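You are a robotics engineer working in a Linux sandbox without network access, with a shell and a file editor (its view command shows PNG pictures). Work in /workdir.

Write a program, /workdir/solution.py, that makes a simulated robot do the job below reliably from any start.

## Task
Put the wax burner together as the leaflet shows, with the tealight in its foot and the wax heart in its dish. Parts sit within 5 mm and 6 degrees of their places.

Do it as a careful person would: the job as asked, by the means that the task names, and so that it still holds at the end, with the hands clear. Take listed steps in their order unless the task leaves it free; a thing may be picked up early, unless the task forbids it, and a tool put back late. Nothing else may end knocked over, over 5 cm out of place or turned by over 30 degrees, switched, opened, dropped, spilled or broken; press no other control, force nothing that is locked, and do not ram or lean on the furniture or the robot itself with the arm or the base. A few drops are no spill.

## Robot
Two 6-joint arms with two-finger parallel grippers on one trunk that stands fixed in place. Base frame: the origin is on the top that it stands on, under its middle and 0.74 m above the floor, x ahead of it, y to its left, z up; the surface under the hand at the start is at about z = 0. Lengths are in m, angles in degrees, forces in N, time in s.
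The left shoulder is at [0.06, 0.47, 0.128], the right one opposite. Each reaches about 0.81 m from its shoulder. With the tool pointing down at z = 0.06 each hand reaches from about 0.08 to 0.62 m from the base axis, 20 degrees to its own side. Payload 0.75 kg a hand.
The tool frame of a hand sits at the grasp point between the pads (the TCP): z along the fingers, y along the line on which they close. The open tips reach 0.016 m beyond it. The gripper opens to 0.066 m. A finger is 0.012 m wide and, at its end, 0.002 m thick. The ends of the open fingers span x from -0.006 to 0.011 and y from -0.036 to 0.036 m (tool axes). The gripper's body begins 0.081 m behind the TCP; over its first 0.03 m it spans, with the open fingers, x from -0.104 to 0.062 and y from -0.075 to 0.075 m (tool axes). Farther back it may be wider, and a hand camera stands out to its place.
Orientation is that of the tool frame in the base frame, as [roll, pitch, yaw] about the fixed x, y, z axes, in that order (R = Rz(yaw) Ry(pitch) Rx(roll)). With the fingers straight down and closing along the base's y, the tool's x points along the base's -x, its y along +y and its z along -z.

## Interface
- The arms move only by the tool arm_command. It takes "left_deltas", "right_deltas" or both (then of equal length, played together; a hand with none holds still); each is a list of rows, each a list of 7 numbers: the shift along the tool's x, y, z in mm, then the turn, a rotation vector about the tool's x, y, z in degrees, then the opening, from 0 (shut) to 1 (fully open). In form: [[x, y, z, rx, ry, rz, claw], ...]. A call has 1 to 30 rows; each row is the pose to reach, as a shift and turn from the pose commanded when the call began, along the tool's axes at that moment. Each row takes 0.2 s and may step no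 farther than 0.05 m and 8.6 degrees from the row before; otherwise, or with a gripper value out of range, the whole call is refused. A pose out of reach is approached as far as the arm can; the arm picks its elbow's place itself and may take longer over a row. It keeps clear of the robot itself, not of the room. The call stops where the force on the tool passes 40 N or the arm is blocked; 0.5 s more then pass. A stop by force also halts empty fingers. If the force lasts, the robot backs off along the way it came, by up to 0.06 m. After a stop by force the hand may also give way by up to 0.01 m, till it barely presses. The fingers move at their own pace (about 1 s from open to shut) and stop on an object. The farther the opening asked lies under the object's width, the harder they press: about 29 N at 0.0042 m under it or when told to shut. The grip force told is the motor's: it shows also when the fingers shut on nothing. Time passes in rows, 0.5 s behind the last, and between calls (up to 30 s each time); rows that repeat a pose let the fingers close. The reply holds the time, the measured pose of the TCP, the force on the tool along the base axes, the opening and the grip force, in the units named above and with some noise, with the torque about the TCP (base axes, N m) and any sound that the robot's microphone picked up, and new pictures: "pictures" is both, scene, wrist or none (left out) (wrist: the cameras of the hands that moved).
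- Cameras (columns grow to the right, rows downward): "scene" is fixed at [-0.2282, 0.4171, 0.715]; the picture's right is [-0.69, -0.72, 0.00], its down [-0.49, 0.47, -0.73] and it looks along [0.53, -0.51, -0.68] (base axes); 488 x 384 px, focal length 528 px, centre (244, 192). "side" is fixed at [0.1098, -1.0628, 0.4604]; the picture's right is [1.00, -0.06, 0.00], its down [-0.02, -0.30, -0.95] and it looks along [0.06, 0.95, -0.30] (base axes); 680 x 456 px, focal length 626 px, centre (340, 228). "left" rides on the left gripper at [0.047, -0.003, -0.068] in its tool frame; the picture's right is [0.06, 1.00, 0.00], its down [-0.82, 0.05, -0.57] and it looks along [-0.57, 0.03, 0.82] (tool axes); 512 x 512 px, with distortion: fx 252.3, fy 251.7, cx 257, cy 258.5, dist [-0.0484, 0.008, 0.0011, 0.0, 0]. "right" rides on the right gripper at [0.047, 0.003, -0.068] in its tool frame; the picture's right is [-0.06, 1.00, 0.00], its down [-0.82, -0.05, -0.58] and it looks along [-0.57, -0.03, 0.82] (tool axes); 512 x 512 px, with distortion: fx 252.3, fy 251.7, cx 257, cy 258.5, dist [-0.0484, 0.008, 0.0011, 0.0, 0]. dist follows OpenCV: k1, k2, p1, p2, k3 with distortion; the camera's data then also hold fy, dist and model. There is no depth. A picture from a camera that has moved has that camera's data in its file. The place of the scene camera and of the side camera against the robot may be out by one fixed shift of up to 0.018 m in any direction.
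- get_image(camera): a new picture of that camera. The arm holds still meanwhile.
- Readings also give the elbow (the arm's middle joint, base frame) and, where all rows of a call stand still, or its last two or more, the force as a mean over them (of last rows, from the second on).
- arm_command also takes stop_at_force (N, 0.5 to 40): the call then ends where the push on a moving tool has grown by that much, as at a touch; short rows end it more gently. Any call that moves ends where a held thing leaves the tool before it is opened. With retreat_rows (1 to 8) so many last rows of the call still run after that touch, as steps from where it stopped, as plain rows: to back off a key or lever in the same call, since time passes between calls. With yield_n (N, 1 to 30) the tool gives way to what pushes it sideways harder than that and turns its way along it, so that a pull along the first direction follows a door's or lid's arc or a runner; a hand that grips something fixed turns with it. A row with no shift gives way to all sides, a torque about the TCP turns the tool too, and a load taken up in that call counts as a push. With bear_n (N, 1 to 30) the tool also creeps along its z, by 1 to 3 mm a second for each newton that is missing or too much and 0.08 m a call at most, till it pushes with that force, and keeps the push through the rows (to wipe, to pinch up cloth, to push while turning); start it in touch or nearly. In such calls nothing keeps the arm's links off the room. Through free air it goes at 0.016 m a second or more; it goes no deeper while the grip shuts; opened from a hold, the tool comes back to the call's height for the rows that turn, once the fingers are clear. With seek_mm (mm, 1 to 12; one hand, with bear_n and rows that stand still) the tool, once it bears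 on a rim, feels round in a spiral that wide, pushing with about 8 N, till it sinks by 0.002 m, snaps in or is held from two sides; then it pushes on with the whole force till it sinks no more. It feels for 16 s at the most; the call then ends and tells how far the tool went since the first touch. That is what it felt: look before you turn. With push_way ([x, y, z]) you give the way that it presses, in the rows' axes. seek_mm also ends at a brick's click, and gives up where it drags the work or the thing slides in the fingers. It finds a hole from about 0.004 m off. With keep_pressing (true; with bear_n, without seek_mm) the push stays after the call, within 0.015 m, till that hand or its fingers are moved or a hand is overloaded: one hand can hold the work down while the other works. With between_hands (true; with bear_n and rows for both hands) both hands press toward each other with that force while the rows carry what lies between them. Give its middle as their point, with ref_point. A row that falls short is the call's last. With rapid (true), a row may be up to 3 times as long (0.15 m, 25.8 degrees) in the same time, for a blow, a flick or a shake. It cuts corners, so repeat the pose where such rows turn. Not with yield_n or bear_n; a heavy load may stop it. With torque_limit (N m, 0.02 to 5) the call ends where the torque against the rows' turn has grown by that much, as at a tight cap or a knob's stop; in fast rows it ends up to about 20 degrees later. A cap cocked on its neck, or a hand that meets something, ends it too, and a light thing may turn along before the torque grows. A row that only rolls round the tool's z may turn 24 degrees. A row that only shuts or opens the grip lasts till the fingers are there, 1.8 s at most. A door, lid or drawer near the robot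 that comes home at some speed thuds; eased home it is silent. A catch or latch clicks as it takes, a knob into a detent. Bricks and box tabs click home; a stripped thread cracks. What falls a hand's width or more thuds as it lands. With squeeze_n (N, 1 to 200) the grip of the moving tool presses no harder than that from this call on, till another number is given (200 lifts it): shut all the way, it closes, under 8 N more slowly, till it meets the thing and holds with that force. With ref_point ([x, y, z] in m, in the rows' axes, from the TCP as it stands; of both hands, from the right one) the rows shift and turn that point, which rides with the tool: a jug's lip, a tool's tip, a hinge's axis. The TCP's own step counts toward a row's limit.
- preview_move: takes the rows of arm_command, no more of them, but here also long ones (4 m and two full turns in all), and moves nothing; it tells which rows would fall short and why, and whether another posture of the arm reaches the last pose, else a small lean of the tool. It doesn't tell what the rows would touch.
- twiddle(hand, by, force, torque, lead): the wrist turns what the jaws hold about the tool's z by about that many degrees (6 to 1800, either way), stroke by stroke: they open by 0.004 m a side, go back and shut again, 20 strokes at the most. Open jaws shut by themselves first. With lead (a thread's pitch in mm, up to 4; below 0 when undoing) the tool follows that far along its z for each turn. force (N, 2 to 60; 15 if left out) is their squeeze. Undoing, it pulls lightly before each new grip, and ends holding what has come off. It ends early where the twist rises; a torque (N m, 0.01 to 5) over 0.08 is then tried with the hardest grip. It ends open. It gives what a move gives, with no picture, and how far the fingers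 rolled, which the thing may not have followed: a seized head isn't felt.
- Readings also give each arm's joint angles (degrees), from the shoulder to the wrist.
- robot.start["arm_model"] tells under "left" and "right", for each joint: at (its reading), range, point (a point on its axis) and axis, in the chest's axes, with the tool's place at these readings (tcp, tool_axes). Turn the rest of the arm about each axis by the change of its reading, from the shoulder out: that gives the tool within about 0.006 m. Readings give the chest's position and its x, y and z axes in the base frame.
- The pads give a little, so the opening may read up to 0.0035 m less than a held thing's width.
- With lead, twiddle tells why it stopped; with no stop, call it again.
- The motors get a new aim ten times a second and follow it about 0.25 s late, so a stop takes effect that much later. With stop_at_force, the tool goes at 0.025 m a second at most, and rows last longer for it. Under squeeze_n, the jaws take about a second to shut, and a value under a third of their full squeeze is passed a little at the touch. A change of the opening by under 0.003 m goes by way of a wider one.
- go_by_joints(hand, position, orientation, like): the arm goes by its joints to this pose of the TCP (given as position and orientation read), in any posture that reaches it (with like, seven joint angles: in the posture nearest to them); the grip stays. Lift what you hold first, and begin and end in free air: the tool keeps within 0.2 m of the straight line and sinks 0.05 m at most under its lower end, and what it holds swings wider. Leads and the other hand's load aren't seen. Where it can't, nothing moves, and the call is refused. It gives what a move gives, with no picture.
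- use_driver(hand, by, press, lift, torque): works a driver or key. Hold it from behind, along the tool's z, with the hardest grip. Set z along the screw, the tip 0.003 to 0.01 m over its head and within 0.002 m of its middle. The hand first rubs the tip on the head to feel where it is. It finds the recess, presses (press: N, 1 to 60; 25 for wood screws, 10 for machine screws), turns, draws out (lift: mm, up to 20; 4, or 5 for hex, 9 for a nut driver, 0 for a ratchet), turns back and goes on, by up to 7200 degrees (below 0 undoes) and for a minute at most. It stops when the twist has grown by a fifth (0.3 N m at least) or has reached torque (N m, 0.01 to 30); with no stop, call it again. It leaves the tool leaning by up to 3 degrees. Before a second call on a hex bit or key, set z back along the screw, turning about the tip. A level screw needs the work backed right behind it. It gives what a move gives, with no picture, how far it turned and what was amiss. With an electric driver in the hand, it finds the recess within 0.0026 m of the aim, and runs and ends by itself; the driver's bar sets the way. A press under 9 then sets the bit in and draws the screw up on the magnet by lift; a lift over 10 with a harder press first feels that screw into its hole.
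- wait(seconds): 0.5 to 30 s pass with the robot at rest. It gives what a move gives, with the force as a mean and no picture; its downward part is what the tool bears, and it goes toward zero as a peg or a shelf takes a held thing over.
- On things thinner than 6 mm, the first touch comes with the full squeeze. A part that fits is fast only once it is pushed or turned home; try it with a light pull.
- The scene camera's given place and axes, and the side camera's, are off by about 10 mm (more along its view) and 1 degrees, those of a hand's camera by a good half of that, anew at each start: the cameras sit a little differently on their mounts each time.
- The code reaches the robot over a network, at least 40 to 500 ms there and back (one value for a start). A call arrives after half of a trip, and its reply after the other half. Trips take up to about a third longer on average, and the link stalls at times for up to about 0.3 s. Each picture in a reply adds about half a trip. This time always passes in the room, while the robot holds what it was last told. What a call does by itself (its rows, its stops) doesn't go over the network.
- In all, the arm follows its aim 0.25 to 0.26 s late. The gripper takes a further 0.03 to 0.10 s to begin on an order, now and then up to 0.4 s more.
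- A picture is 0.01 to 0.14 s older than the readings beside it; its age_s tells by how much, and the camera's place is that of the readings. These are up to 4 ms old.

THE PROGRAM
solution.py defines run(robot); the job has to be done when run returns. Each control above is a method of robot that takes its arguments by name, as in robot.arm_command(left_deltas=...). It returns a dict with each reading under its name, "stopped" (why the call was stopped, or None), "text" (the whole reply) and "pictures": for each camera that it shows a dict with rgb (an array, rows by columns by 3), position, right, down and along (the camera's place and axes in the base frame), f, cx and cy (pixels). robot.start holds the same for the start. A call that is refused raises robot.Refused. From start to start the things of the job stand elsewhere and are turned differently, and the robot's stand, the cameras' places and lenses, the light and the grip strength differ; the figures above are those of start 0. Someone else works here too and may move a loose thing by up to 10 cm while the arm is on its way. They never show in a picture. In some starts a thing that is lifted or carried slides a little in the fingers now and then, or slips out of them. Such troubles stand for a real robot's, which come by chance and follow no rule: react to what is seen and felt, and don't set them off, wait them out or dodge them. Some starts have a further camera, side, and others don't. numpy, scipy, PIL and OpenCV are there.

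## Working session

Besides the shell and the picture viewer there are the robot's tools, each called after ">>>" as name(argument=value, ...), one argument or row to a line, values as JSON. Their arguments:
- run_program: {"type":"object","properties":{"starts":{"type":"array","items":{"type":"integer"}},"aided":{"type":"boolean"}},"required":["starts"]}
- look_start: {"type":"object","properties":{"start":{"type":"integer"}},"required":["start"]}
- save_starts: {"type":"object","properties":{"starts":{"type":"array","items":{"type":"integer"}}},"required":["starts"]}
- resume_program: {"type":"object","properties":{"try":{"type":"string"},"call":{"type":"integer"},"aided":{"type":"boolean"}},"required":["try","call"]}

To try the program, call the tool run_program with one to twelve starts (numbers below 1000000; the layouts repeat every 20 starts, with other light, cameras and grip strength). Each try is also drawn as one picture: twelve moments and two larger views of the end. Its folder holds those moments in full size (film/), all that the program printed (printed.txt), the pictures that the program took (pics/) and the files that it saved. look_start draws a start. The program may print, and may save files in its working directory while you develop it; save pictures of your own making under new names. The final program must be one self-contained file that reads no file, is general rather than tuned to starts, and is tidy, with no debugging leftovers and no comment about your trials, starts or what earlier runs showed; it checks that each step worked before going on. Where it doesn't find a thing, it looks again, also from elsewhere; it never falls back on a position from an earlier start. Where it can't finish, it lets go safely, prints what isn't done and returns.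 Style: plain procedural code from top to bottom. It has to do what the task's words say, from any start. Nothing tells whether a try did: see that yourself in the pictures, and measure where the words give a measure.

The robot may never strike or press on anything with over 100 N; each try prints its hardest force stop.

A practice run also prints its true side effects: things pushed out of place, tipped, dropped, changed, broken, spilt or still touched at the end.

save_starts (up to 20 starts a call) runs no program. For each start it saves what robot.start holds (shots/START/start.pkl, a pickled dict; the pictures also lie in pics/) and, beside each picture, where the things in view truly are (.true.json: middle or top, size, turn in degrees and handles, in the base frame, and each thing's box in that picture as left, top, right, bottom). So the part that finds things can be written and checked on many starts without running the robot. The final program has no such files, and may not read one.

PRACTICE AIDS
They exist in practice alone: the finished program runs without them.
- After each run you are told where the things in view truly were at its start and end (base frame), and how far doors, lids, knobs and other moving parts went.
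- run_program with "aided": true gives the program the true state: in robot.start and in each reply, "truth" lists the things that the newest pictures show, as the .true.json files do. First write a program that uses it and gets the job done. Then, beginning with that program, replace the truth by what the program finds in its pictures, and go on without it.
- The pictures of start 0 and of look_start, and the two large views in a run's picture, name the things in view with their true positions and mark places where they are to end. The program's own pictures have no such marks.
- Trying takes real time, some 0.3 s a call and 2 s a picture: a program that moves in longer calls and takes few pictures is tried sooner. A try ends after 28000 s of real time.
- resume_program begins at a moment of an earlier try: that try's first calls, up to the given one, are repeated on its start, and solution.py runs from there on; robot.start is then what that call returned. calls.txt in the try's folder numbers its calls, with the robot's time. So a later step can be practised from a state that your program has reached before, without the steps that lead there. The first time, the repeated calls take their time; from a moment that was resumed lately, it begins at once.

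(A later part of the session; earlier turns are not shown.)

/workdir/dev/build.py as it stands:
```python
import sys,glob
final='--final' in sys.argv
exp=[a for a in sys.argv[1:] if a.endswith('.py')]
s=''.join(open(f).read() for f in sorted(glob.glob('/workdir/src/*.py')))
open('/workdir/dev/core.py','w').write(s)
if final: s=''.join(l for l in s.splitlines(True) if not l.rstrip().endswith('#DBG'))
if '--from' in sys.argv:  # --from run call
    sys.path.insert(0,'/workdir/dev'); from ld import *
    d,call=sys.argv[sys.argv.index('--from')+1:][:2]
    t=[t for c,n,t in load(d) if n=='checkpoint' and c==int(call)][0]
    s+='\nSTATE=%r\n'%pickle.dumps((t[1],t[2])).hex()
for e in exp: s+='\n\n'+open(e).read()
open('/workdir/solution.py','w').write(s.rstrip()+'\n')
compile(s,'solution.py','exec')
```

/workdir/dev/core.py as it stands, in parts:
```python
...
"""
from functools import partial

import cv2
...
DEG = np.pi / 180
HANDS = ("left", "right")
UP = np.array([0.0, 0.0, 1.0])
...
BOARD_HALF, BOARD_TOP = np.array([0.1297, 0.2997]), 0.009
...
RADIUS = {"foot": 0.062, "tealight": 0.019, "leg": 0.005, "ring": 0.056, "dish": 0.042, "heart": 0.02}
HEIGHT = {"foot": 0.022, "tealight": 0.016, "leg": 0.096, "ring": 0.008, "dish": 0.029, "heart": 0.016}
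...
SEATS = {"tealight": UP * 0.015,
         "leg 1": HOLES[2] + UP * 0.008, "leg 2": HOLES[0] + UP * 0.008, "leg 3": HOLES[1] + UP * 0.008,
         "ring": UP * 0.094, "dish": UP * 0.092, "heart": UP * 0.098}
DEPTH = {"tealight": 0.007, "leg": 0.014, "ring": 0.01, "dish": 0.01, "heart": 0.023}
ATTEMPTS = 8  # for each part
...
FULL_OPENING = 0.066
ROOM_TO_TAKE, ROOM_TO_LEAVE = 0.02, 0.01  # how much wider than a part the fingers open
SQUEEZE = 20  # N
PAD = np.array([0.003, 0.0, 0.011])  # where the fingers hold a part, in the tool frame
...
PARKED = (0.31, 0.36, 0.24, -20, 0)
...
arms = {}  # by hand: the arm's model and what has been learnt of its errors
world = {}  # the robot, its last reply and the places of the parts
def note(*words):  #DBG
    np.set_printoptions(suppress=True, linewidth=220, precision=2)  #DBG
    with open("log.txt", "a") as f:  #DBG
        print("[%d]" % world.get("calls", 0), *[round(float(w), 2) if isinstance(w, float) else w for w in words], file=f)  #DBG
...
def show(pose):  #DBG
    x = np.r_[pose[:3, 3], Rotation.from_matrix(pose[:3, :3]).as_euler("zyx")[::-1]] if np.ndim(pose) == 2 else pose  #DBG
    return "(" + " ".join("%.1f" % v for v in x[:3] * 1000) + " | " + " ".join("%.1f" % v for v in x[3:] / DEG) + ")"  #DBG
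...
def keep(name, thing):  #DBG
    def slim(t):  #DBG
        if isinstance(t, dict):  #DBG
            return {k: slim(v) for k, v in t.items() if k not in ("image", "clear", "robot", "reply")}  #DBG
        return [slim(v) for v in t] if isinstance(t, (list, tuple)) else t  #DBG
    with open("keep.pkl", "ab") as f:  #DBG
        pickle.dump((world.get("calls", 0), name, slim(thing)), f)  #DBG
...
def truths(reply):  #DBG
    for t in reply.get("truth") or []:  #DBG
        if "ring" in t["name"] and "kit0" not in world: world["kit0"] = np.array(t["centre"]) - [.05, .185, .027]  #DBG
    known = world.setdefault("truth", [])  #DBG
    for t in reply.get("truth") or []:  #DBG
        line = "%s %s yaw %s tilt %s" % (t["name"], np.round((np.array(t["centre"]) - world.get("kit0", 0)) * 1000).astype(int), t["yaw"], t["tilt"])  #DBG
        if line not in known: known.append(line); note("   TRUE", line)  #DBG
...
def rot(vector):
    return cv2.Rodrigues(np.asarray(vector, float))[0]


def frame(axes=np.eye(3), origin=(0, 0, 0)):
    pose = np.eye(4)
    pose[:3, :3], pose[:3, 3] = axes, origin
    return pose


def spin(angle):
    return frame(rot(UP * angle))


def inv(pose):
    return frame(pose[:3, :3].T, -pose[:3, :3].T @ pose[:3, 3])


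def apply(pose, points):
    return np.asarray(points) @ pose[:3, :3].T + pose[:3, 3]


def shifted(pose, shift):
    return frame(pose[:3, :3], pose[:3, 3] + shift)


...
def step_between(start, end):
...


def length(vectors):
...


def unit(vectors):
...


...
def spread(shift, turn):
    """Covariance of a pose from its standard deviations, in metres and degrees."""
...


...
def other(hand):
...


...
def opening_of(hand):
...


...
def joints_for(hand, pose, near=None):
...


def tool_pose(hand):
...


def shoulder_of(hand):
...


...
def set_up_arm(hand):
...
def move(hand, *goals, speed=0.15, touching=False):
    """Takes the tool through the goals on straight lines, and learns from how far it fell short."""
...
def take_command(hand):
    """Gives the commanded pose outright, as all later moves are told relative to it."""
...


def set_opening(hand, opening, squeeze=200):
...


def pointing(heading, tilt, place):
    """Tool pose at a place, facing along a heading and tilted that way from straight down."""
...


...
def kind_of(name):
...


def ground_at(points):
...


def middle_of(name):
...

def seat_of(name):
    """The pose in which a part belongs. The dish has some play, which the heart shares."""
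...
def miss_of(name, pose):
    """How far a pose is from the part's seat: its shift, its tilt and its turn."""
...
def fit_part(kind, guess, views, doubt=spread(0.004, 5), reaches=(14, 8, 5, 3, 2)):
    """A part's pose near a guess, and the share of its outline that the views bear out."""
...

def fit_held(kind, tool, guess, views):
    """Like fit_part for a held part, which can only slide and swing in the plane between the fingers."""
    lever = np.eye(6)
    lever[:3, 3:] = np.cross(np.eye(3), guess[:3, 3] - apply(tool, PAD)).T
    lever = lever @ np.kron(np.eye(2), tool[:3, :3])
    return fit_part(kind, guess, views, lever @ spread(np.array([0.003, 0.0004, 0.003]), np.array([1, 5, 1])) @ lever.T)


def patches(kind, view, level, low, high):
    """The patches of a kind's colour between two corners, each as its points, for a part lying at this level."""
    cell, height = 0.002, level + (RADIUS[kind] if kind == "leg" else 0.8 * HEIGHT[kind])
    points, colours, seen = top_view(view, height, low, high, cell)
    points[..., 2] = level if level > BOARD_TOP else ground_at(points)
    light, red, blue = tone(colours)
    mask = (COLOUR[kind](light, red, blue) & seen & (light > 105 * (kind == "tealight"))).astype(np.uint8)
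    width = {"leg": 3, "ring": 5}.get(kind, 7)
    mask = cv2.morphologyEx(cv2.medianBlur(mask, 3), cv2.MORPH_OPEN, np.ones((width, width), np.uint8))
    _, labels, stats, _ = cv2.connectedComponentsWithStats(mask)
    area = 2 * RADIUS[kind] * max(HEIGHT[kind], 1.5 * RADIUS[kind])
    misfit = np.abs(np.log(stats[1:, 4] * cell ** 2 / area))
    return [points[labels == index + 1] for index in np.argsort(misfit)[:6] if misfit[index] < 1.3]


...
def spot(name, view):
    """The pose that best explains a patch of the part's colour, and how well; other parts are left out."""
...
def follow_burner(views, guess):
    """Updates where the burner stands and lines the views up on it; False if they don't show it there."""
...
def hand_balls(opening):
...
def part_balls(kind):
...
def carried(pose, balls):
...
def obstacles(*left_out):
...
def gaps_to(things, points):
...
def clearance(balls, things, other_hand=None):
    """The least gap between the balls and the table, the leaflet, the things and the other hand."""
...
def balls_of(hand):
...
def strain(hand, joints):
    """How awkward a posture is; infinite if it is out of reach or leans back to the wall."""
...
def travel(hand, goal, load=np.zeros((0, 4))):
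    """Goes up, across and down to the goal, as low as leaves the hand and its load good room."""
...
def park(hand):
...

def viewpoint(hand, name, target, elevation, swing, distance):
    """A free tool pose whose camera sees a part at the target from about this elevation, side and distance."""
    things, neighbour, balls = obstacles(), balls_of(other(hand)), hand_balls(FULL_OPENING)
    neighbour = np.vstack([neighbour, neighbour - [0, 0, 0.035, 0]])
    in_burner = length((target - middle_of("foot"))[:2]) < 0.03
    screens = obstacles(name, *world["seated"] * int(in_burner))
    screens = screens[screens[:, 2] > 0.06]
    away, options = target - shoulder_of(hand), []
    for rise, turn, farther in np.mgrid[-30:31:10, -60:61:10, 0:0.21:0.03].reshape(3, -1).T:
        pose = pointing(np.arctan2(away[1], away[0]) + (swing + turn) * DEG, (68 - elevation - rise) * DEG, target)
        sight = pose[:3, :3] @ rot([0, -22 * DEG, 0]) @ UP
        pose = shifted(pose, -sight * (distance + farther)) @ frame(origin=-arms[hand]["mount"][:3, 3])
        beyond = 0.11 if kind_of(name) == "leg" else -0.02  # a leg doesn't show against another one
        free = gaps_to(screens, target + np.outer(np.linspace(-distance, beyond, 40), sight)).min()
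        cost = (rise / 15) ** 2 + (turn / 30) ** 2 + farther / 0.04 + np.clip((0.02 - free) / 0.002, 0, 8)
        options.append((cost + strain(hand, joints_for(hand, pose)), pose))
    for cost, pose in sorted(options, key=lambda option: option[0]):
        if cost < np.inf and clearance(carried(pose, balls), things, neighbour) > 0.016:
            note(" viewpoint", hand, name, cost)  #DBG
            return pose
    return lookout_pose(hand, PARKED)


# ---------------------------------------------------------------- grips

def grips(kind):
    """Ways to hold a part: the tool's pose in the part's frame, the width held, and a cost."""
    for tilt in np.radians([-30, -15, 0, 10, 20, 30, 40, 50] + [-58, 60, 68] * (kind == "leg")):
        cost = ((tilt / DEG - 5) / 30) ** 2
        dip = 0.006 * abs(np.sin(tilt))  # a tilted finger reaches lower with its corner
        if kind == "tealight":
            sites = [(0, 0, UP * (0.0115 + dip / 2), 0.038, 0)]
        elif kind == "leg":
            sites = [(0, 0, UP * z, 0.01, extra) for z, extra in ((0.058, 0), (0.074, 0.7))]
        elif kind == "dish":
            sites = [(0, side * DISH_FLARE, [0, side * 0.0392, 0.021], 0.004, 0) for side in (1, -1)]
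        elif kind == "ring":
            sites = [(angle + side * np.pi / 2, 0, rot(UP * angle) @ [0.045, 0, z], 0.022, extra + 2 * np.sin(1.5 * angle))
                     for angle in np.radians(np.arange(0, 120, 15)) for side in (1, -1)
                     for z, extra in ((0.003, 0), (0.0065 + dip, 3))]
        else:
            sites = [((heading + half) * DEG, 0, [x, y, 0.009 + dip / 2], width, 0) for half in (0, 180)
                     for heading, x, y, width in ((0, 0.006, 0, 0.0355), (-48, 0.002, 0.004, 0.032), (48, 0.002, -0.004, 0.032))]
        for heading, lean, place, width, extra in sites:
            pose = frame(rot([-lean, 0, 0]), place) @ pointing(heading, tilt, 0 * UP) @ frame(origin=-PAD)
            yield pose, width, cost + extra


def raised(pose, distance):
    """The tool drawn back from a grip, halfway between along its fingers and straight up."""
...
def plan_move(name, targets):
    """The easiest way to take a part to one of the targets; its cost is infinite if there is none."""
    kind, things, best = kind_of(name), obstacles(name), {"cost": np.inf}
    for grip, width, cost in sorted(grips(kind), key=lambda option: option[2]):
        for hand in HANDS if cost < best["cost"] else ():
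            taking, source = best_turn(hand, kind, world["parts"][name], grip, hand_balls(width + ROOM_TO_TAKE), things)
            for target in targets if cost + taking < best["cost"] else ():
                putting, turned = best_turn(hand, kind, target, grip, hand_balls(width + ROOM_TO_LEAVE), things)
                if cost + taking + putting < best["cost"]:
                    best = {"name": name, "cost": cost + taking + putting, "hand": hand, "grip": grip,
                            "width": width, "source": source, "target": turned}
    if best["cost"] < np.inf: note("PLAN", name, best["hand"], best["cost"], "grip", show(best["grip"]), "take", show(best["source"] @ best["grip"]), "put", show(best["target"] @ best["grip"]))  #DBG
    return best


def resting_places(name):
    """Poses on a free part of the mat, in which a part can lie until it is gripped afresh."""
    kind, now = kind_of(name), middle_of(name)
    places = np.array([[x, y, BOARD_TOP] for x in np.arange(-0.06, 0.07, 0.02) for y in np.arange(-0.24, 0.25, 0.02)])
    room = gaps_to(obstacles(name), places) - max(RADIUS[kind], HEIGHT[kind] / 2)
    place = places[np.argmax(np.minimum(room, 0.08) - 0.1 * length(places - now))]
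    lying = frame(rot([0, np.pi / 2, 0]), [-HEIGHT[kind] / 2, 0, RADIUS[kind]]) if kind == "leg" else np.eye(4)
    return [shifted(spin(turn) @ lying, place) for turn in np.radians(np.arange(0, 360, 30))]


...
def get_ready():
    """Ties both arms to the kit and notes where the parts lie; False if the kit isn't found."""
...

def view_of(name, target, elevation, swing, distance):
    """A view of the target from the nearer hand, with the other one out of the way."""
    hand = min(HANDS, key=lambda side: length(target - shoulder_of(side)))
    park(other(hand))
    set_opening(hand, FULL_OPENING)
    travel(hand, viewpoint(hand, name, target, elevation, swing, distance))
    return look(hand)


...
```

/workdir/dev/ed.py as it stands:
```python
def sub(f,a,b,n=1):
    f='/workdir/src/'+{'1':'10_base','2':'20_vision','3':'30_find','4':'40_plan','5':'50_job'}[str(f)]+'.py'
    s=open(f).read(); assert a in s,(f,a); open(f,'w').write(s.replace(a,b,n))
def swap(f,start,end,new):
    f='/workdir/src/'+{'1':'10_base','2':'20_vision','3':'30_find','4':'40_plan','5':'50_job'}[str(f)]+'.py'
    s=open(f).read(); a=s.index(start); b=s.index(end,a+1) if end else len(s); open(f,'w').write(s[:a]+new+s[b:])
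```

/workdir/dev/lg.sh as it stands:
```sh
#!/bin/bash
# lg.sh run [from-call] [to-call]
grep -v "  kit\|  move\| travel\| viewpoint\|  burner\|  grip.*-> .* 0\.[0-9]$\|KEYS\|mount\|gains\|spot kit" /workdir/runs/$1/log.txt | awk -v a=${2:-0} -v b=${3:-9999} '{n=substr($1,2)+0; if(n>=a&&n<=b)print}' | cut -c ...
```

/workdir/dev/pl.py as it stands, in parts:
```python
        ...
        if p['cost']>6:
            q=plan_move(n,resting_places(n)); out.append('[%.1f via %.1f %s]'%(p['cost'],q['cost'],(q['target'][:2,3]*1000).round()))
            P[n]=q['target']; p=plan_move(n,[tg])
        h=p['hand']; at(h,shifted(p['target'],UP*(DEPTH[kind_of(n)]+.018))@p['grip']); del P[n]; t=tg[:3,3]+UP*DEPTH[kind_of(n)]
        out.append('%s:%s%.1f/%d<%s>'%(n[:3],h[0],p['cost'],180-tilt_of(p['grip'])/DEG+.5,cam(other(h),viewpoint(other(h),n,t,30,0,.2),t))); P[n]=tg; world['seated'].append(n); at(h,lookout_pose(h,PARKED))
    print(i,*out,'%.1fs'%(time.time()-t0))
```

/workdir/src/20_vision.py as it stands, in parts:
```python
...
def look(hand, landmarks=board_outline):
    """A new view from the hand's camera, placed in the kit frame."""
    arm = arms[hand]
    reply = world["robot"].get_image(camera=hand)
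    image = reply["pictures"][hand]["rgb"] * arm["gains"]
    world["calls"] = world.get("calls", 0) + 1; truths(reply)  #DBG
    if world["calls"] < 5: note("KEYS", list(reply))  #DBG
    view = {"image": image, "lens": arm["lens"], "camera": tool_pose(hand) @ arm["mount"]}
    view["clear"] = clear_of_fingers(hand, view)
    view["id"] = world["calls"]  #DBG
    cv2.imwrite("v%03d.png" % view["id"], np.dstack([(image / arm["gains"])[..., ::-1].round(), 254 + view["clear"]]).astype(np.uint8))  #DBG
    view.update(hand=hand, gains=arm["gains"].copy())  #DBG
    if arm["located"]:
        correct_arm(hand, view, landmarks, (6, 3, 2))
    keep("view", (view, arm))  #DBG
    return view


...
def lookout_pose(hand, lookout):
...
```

View /workdir/tmp/t.png

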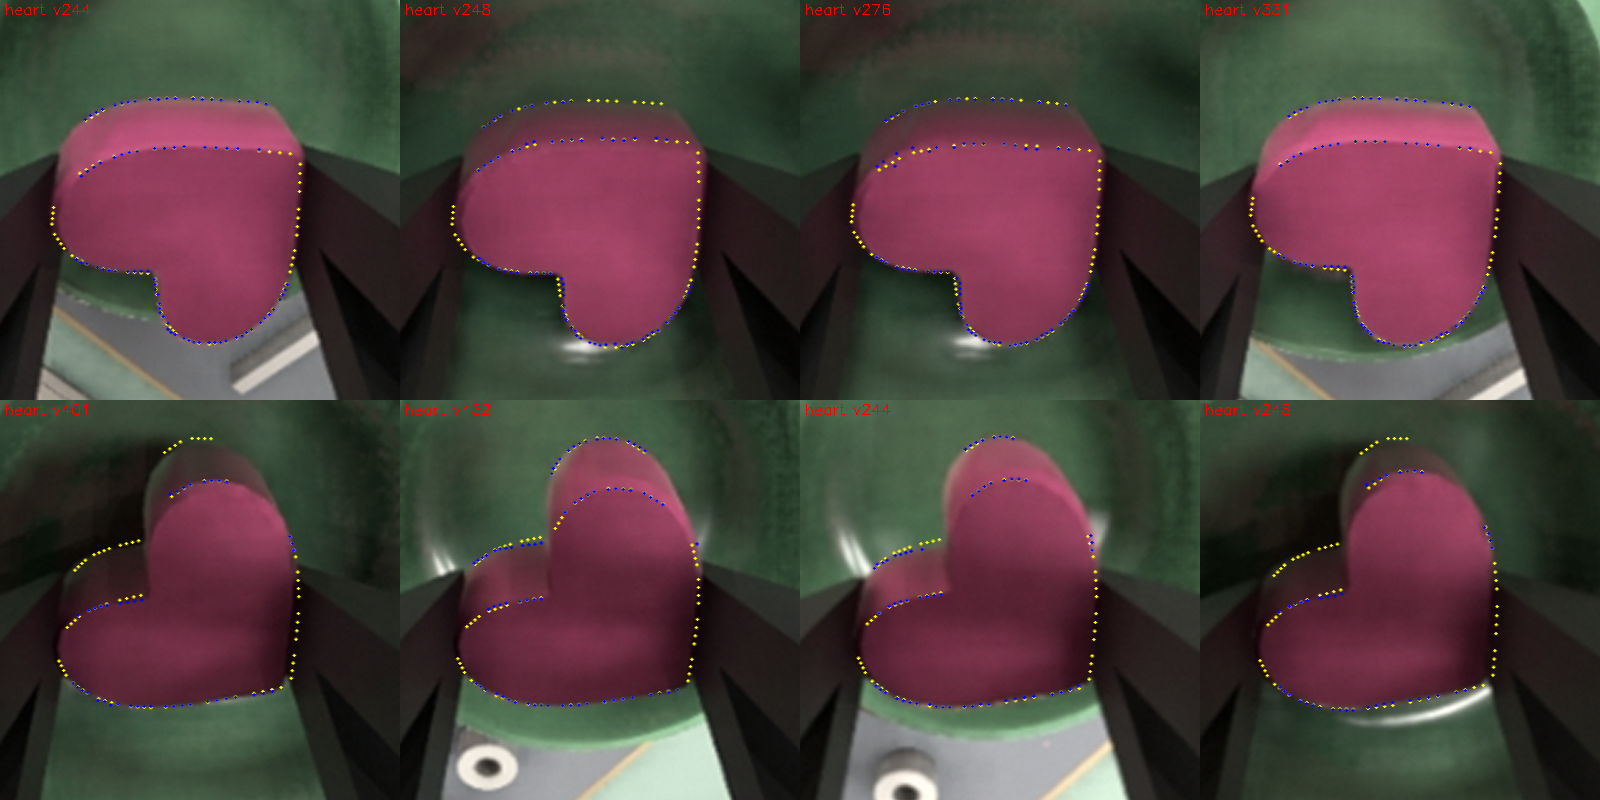

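```bash
cd /workdir/dev && export OMP_NUM_THREADS=1 && python3 - <<'E'
from ed import *
swap(3,'def fit_held(','def patches(','''def fit_held(kind, tool, held, views):
    """Like fit_part for a held part, which can only slide and swing in the plane between the fingers."""
    lever = np.eye(6)
    lever[:3, 3:] = np.cross(np.eye(3), held[:3, 3] - PAD).T
    lever = np.kron(np.eye(2), tool[:3, :3]) @ lever
    doubt = lever @ spread(np.array([0.003, 0.0005, 0.003]), np.array([1.5, 5, 1.5])) @ lever.T
    best = fit_part(kind, tool @ held, views, doubt)
    for swing, slide in np.mgrid[-24:25:12, 0:0.011:0.01].reshape(2, -1).T if best[1] < 0.7 else ():
        slip = frame(rot([0, swing * DEG, 0]), PAD + [0, 0, slide]) @ frame(origin=-PAD)
        fit = fit_part(kind, tool @ slip @ held, views, doubt)
        if fit[1] > best[1] + 0.08:
            best = fit
    return best


''')
sub(1,'''ROOM_TO_TAKE, ROOM_TO_LEAVE = 0.02, 0.01  # how much wider than a part the fingers open
''','')
swap(4,'def viewpoint(','# ---------------------------------------------------------------- grips','''def viewpoint(hand, neighbour, name, target, elevation, swing, distance, unlike=0 * UP):
    """A free tool pose, with its cost, whose camera sees a part at the target from about this elevation,
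    side (in degrees) and distance. It keeps clear of the neighbour's balls and of one line of sight."""
    things, balls = obstacles(), hand_balls(FULL_OPENING)
    neighbour = np.vstack([neighbour, neighbour - [0, 0, 0.035, 0]])
    in_burner = length((target - middle_of("foot"))[:2]) < 0.03
    screens = obstacles(name, *world["seated"] * int(in_burner))
    screens = screens[screens[:, 2] > 0.06]
    beyond = 0.11 if kind_of(name) == "leg" else -0.02  # a leg doesn't show against another one
    away, options = target - shoulder_of(hand), []
    for rise, turn, farther in np.mgrid[-30:31:10, -60:61:10, 0:0.21:0.03].reshape(3, -1).T:
        pose = pointing(np.arctan2(away[1], away[0]) + (swing + turn) * DEG, (68 - elevation - rise) * DEG, target)
        sight = pose[:3, :3] @ rot([0, -22 * DEG, 0]) @ UP
        pose = shifted(pose, -sight * (distance + farther)) @ frame(origin=-arms[hand]["mount"][:3, 3])
        free = gaps_to(screens, target + np.outer(np.linspace(-distance, beyond, 40), sight)).min()
        cost = (rise / 15) ** 2 + (turn / 30) ** 2 + farther / 0.04 + strain(hand, joints_for(hand, pose))
        options.append((cost + np.clip((0.02 - free) / 0.002, 0, 8) + 30 * max(0, 0.5 - length(sight - unlike)), pose))
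    for cost, pose in sorted(options, key=lambda option: option[0]):
        if cost < np.inf and clearance(carried(pose, balls), things, neighbour) > 0.016:
            return cost, pose
    return np.inf, lookout_pose(hand, PARKED)


''')
sub(4,'[x, y, 0.009 + dip / 2]','[x, y, 0.0105 + dip / 2]')
sub(4,'''    for grip, width, cost in sorted(grips(kind), key=lambda option: option[2]):
''','''    # How much wider than the part the fingers open. There is little room for them inside the dish.
    before, after = (0.008 if kind == "heart" and middle_of(name)[2] > 0.06 else 0.02), (0.005 if kind == "heart" else 0.012)
    for grip, width, cost in sorted(grips(kind), key=lambda option: option[2]):
''')
sub(4,'width + ROOM_TO_TAKE','width + before'); sub(4,'width + ROOM_TO_LEAVE','width + after')
sub(4,'''"grip": grip,
                            "width": width, "source": source, "target": turned}''','''"grip": grip, "source": source,
                            "target": turned, "width": width, "before": width + before, "after": width + after}''')
swap(4,'def resting_places(',None,'''def free_place(kind, near, *left_out):
    """A spot on the mat, near a point, where a part of this kind has room."""
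    places = np.array([[x, y, BOARD_TOP] for x in np.arange(-0.06, 0.07, 0.02) for y in np.arange(-0.24, 0.25, 0.02)])
    room = gaps_to(obstacles(*left_out), places) - max(RADIUS[kind], HEIGHT[kind] / 2)
    return places[np.argmax(np.minimum(room, 0.06) - 0.1 * length(places - near))]


def plan_detour(name):
    """The easiest way to lay a part flat on a free spot, where it can be gripped afresh."""
    kind = kind_of(name)
    lying = frame(rot([0, np.pi / 2, 0]), [-HEIGHT[kind] / 2, 0, RADIUS[kind]]) if kind == "leg" else np.eye(4)
    place = free_place(kind, middle_of(name), name)
    return plan_move(name, [shifted(spin(turn * DEG) @ lying, place) for turn in range(0, 360, 30)])


''')
swap(5,'def view_of(',None,'''def view_of(name, *aim):
    """A view, as viewpoint takes it, from the hand that gets it best, with the other one out of the way."""
    options = {hand: viewpoint(hand, carried(lookout_pose(other(hand), PARKED), hand_balls(FULL_OPENING)), name, *aim)
               for hand in HANDS}
    hand = min(HANDS, key=lambda side: options[side][0] - 4 * length(tool_pose(side) - lookout_pose(side, PARKED))[:3].min())
    hand = min(HANDS, key=lambda side: options[side][0] + 6 * length(step_between(tool_pose(side), options[side][1])[:3]))
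    note(" viewpoint", hand, [round(o[0], 1) for o in options.values()])  #DBG
    park(other(hand))
    travel(hand, options[hand][1])
    set_opening(hand, FULL_OPENING)
    return look(hand)


def inspect(name):
    """Measures a part from two sides where it is thought to be; False if it isn't there."""
    kind, target = kind_of(name), middle_of(name)
    first, second = (42, 42) if kind == "leg" else (55, 75)
    views = [view_of(name, target, first, 25, 0.17)]
    views.append(view_of(name, target, second, -20, 0.17, unit(target - views[0]["camera"][:3, 3])))
    if length(target - middle_of("foot")) < 0.12:
        follow_burner(views, world["parts"]["foot"])
    pose, score = fit_part(kind, world["parts"][name], views, spread(0.008, 10))
    note("INSPECT", name, show(pose), score)  #DBG
    keep("fit", (name, "inspect", pose, score, views))  #DBG
    if score > 0.55:
        world["parts"][name] = pose
    return score > 0.55


def find(name):
    """Looks for a part where it was last, and then all over the table, from two sides."""
    if name in world["parts"] and inspect(name):
        return True
    last = world["parts"].pop(name, np.eye(4))[:3, 3] * [1, 1, 0]
    places = [last] + [np.array([x, y, 0]) for x in (-0.17, 0.07) for y in (-0.32, -0.11, 0.11, 0.32)]
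    for swing in (-20, 30):
        for place in sorted(places, key=lambda place: length(place - last)):
            view = view_of(name, place, 70, swing, 0.27)
            pose, score = spot(name, view)
            note("SEARCH", name, place * 1000, score, pose is not None and show(pose))  #DBG
            if pose is not None: keep("fit", (name, "search", pose, score, [view]))  #DBG
            if score > 0.45:
                world["parts"][name] = pose
                if inspect(name):
                    return True
                del world["parts"][name]
    return False


def is_seated(name):
    shift, tilt, turn = miss_of(name, world["parts"][name])
    if length(shift) < 0.03: note("SEATED?", name, shift * 1000, tilt / DEG, turn / DEG)  #DBG
    lean = 7.5 if name in ("tealight", "heart") else 4  # the tilt of a small part is less certain
    return length(shift) < 0.004 and tilt < lean * DEG and abs(turn) < 4.5 * DEG


# ---------------------------------------------------------------- moving the parts

def is_held(plan):
    return abs(opening_of(plan["hand"]) - plan["width"]) < min(0.006, 0.7 * plan["width"])


def let_go(plan):
    """Opens the hand and draws it back, and notes the part as lying where it was held."""
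    hand = plan["hand"]
    world["parts"][plan["name"]], world["load"] = tool_pose(hand) @ plan["held"], None
    set_opening(hand, plan["after"])
    move(hand, raised(tool_pose(hand), 0.06), speed=0.05)


def pick_up(plan):
    """Steers the hand onto a part by its camera, grips and lifts it; False if it was gone or isn't held."""
    name, hand, grip, source = plan["name"], plan["hand"], plan["grip"], plan["source"]
    kind, pose = kind_of(name), source
    park(other(hand))
    travel(hand, raised(pose @ grip, 0.065 if kind == "leg" else 0.045))
    set_opening(hand, plan["before"])
    for distance in (0.02, 0, 0, 0, 0, None):
        view = look(hand)
        guess = shifted(source, (pose[:3, 3] - source[:3, 3]) * [1, 1, 0])
        pose, score = fit_part(kind, guess, [view], spread(np.array([0.002, 0.002, 0.0005]), 0.4), (12, 7, 4, 2))
        miss = apply(inv(pose @ grip), tool_pose(hand)[:3, 3])
        note("  approach", show(pose), score, "miss", miss * 1000)  #DBG
        keep("fit", (name, "approach", pose, score, [view]))  #DBG
        if score < 0.35 or distance is None or length(miss / [0.002, 0.002, 0.0017]) < 1:
            break
        move(hand, raised(pose @ grip, max(distance, 0.012)), raised(pose @ grip, distance), speed=0.04)
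    if score >= 0.35 and length(miss) < 0.005:
        set_opening(hand, 0, SQUEEZE)
    if arms[hand]["opening"] > 0 or not is_held(plan):
        set_opening(hand, plan["before"])
        move(hand, raised(tool_pose(hand), 0.05), speed=0.05)
        return False
    del world["parts"][name]
    world["load"], plan["held"] = plan, shifted(inv(grip), -miss * [1, 0, 1])
    move(hand, shifted(tool_pose(hand), UP * 0.03), speed=0.04)
    return True


def watch(plan):
    """Measures the burner and the held part with both cameras; gives the part's pose, or None if it isn't seen."""
    name, kind, hand = plan["name"], kind_of(plan["name"]), plan["hand"]
    views = [look(hand), look(other(hand))]
    follow_burner(views, world["parts"]["foot"])
    if kind == "heart":
        views.pop()  # the fingers hide it from the side
    pose, score = fit_held(kind, tool_pose(hand), plan["held"], views)
    shift, tilt, turn = miss_of(name, pose); note("  WATCH", name, shift * 1000, tilt / DEG, turn / DEG, "score", score, "slid", show(step_between(tool_pose(hand) @ plan["held"], pose)), "w", opening_of(hand) * 1000)  #DBG
    keep("fit", (name, "watch", pose, score, views))  #DBG
    if not is_held(plan):
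        raise InterruptedError("the part has left the fingers")
    return pose if score > 0.33 else None


def put_in(plan):
    """Lowers the held part into its seat, aims again where it lands on the rim, and lets go."""
    name, kind, hand = plan["name"], kind_of(plan["name"]), plan["hand"]
    depth, turned = DEPTH[kind], inv(seat_of(name)) @ plan["target"]
    load = carried(plan["held"], part_balls(kind))
    travel(hand, shifted(plan["target"], UP * (depth + 0.018)) @ inv(plan["held"]), load)
    travel(other(hand), viewpoint(other(hand), balls_of(hand), name, plan["target"][:3, 3] + UP * depth, 30, 0, 0.2)[1])
    set_opening(other(hand), FULL_OPENING)
    bias, margin = np.zeros(3), min(depth, 0.012)
    for tries in range(7):
        pose = watch(plan)
        if pose is None:
            return
        plan["held"] = inv(tool_pose(hand)) @ pose
        goal = shifted(seat_of(name) @ turned, -bias) @ inv(plan["held"])
        gap = clearance(carried(goal, hand_balls(plan["width"])), obstacles(), balls_of(other(hand)))
        if gap < -0.006 or strain(hand, joints_for(hand, goal)) == np.inf:
            note("  UNFIT", gap * 1000)  #DBG
            return
        move(hand, shifted(goal, UP * (depth + 0.008)), speed=0.04)
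        move(hand, shifted(goal, UP * 0.4 * (margin - 0.007)), speed=0.02, touching=True)
        pose = watch(plan)
        felt, _, turn = miss_of(name, tool_pose(hand) @ plan["held"])
        seen, tilt, _ = (felt, 0, 0) if pose is None else miss_of(name, pose)
        inside = max(seen[2] + 0.7 * RADIUS[kind] * tilt, felt[2]) < 0.68 * margin
        play = 0.0016 + 0.0003 * tries if kind in ("dish", "heart") else 0.005
        note("  PECK", name, tries, inside, "felt", felt * 1000, "gap", gap * 1000)  #DBG
        if inside and length(felt[:2]) < play and abs(turn) < 3 * DEG:
            let_go(plan)
            world["parts"][name] = shifted(seat_of(name) @ turned, felt * [1, 1, 0])
            return
        bias[:2] += np.clip(0.5 * felt[:2], -0.001, 0.001)
        move(hand, shifted(tool_pose(hand), UP * max(0.008, depth + 0.01 - felt[2])), speed=0.04)


def set_down(plan, target):
    """Lowers the held part onto the mat over the target's place, turned like the target, and lets go."""
    hand, load = plan["hand"], carried(plan["held"], part_balls(kind_of(plan["name"])))
    goal = target @ inv(plan["held"])
    balls = carried(goal, np.vstack([load, hand_balls(plan["width"])]))
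    goal = shifted(goal, UP * (BOARD_TOP + 0.001 - (balls[:, 2] - balls[:, 3]).min()))
    park(other(hand))
    travel(hand, shifted(goal, UP * 0.025), load)
    move(hand, goal, speed=0.02, touching=True)
    let_go(plan)


def free_hands():
    """Brings a stopped arm back under command, notes where a lost part fell, and lays down a held one."""
    plan = world["load"]
    if plan and not is_held(plan):
        let_go(plan)
        pose = world["parts"][plan["name"]]
        shift = miss_of(plan["name"], pose)[0]
        pose[2, 3] = pose[2, 3] - shift[2] if length(shift[:2]) < 0.01 else ground_at(pose[:3, 3])
    for hand, arm in arms.items():
        if arm["stopped"]:
            move(hand, raised(tool_pose(hand), 0.03), speed=0.05, touching=True)
            take_command(hand)
            arm["stopped"] = False
    if world["load"]:
        pose = tool_pose(plan["hand"]) @ plan["held"]
        set_down(plan, frame(pose[:3, :3], free_place(kind_of(plan["name"]), plan["source"][:3, 3])))


# ---------------------------------------------------------------- the job

def bring(name):
    """Takes a part to its seat, or first to a free place if no good grip serves at both ends."""
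    plan = direct = plan_move(name, [seat_of(name)])
    if direct["cost"] > 6:
        detour = plan_detour(name)
        if detour["cost"] + (100 if name in world["regripped"] else 3) < direct["cost"]:
            plan = detour
    if plan["cost"] < np.inf and pick_up(plan):
        if plan is direct:
            put_in(plan)
        else:
            set_down(plan, plan["target"])
            world["regripped"].append(name)


def fit_in(name):
    """Brings a part to its seat, again if need be, until it is seen to sit there."""
    for attempts_left in reversed(range(ATTEMPTS)):
        with suppress(InterruptedError, world["robot"].Refused):
            free_hands()
            if not find(name):
                return False
            if is_seated(name):
                return True
            if attempts_left:
                bring(name)
    return False


def withdraw():
    """Ends with both hands empty and away from the burner."""
    for _ in range(ATTEMPTS):
        with suppress(InterruptedError, world["robot"].Refused):
            free_hands()
            for hand in HANDS:
                park(hand)
            return


def run(robot):
    world.update(robot=robot, reply=robot.start, parts={}, seated=[], regripped=[], load=None)
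    if resumed(): return finish_job()  #DBG
    truths(robot.start)  #DBG
    for hand in HANDS:
        set_up_arm(hand)
    if get_ready():
        finish_job()


def finish_job():
    for name in SEATS:
        if name in world["seated"]: continue  #DBG
        checkpoint(name)  #DBG
        if not fit_in(name):
            break
        world["seated"].append(name)
    withdraw()
    print("Not done:", [name for name in SEATS if name not in world["seated"]])
    note("END", world["seated"], world["reply"]["clock"])  #DBG
def checkpoint(name):  #DBG
    note("CHECKPOINT", name, world["reply"]["clock"]); keep("checkpoint", (name, arms, world))  #DBG
def resumed():  #DBG
    if "STATE" in globals():  #DBG
        a, w = pickle.loads(bytes.fromhex(STATE)); arms.update(a); world.update(w); return True  #DBG
class suppress(suppress):  #DBG
    def __exit__(self, kind, reason, trace):  #DBG
        if kind: note("STOP", kind.__name__, reason)  #DBG
        return super().__exit__(kind, reason, trace)  #DBG
''')
sub(5,'''    hand = min(HANDS, key=lambda side: options[side][0] - 4 * length(tool_pose(side) - lookout_pose(side, PARKED))[:3].min())
''','')
sub(1,'from functools import partial\n','from contextlib import suppress\nfrom functools import partial\n')
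sub(2,'''    if world["calls"] < 5: note("KEYS", list(reply))  #DBG
''','''    if world["calls"] < 7: note("KEYS", list(reply))  #DBG
''')
E
python3 build.py; sed -i 's/viewpoint(other(h),n,t,30,0,.2)/viewpoint(other(h),balls_of(h),n,t,30,0,.2)[1]/; s/plan_move(n,resting_places(n))/plan_detour(n)/' pl.py; python3 pl.py | awk '{print $1, $8, $9, $10, $11, $12,$13,$14,$15}'; grep -h KEYS ../runs/013*/log.txt | head -2; W=150 ./lg.sh 013_start7 33 47
```

```text
0 hea:r1.9/20<-63/29/23> 2.3s      
1 hea:r2.2/0<-79/29/26> 2.0s      
2 hea:r3.3/20<-86/29/23> 2.1s      
3 hea:r1.4/10<-69/29/23> 2.0s      
4 [7.3 via 5.5 [ 60. -140.]] hea:r1.8/0<-66/29/26> 1.9s
5 hea:r1.4/10<-69/29/23> 1.8s      
6 hea:r1.9/10<-79/29/26> 1.9s      
7 hea:r1.5/0<-68/29/26> 2.2s      
8 hea:r1.2/10<-71/29/26> 1.9s      
9 [inf via 4.8 [ -60. -140.]] hea:r1.6/10<-66/29/26> 2.1s
10 hea:r2.3/20<-86/29/23> 2.6s      
11 hea:r1.4/0<-66/29/29> 2.4s      
12 hea:r1.6/0<-66/29/29> 2.0s      
13 hea:l1.3/10<69/29/26> 2.2s      
14 hea:l4.7/20<62/29/23> 2.0s      
15 hea:r3.5/15<-91/29/29> 1.9s      
16 [6.8 via 2.6 [ 60. -140.]] hea:r1.9/10<-63/29/23> 2.2s
17 hea:r4.7/30<-58/29/23> 2.5s      
18 hea:r2.9/15<-43/29/20> 2.8s      
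19 [8.5 via 3.3 [ 60. -140.]] hea:r1.8/0<-66/29/26> 2.1s
[33] INSPECT tealight (-129.8 101.9 10.1 | -2.7 -30.3 -1.9) 0.8
[33] PLAN tealight right 3.55 grip (5.7 0.0 22.1 | -180.0 -15.0 180.0) take (-136.2 104.2 31.9 | 173.8 15.6 168.2) put (2.9 5.0 46.1 | 166.9 -7.4 119.
[38]   approach (-132.0 101.7 11.5 | -2.6 -30.2 13.2) 0.95 miss [ -6.4   -4.02 -42.18]
[40]   approach (-132.1 102.1 11.1 | -2.6 -30.3 13.2) 0.9 miss [ -1.08  -1.2  -19.56]
[42]   approach (-131.3 101.8 9.3 | -2.7 -30.1 13.2) 0.85 miss [-0.31  1.29 -2.6 ]
[44]   approach (-131.3 101.8 9.4 | -2.7 -30.1 13.2) 0.82 miss [ 1.64 -0.58  1.47]
[46]   approach (-131.4 101.8 9.2 | -2.7 -30.0 13.2) 0.83 miss [ 1.14 -0.77  0.5 ]
[47]   grip right 0.0 -> 36.9 17.1
```

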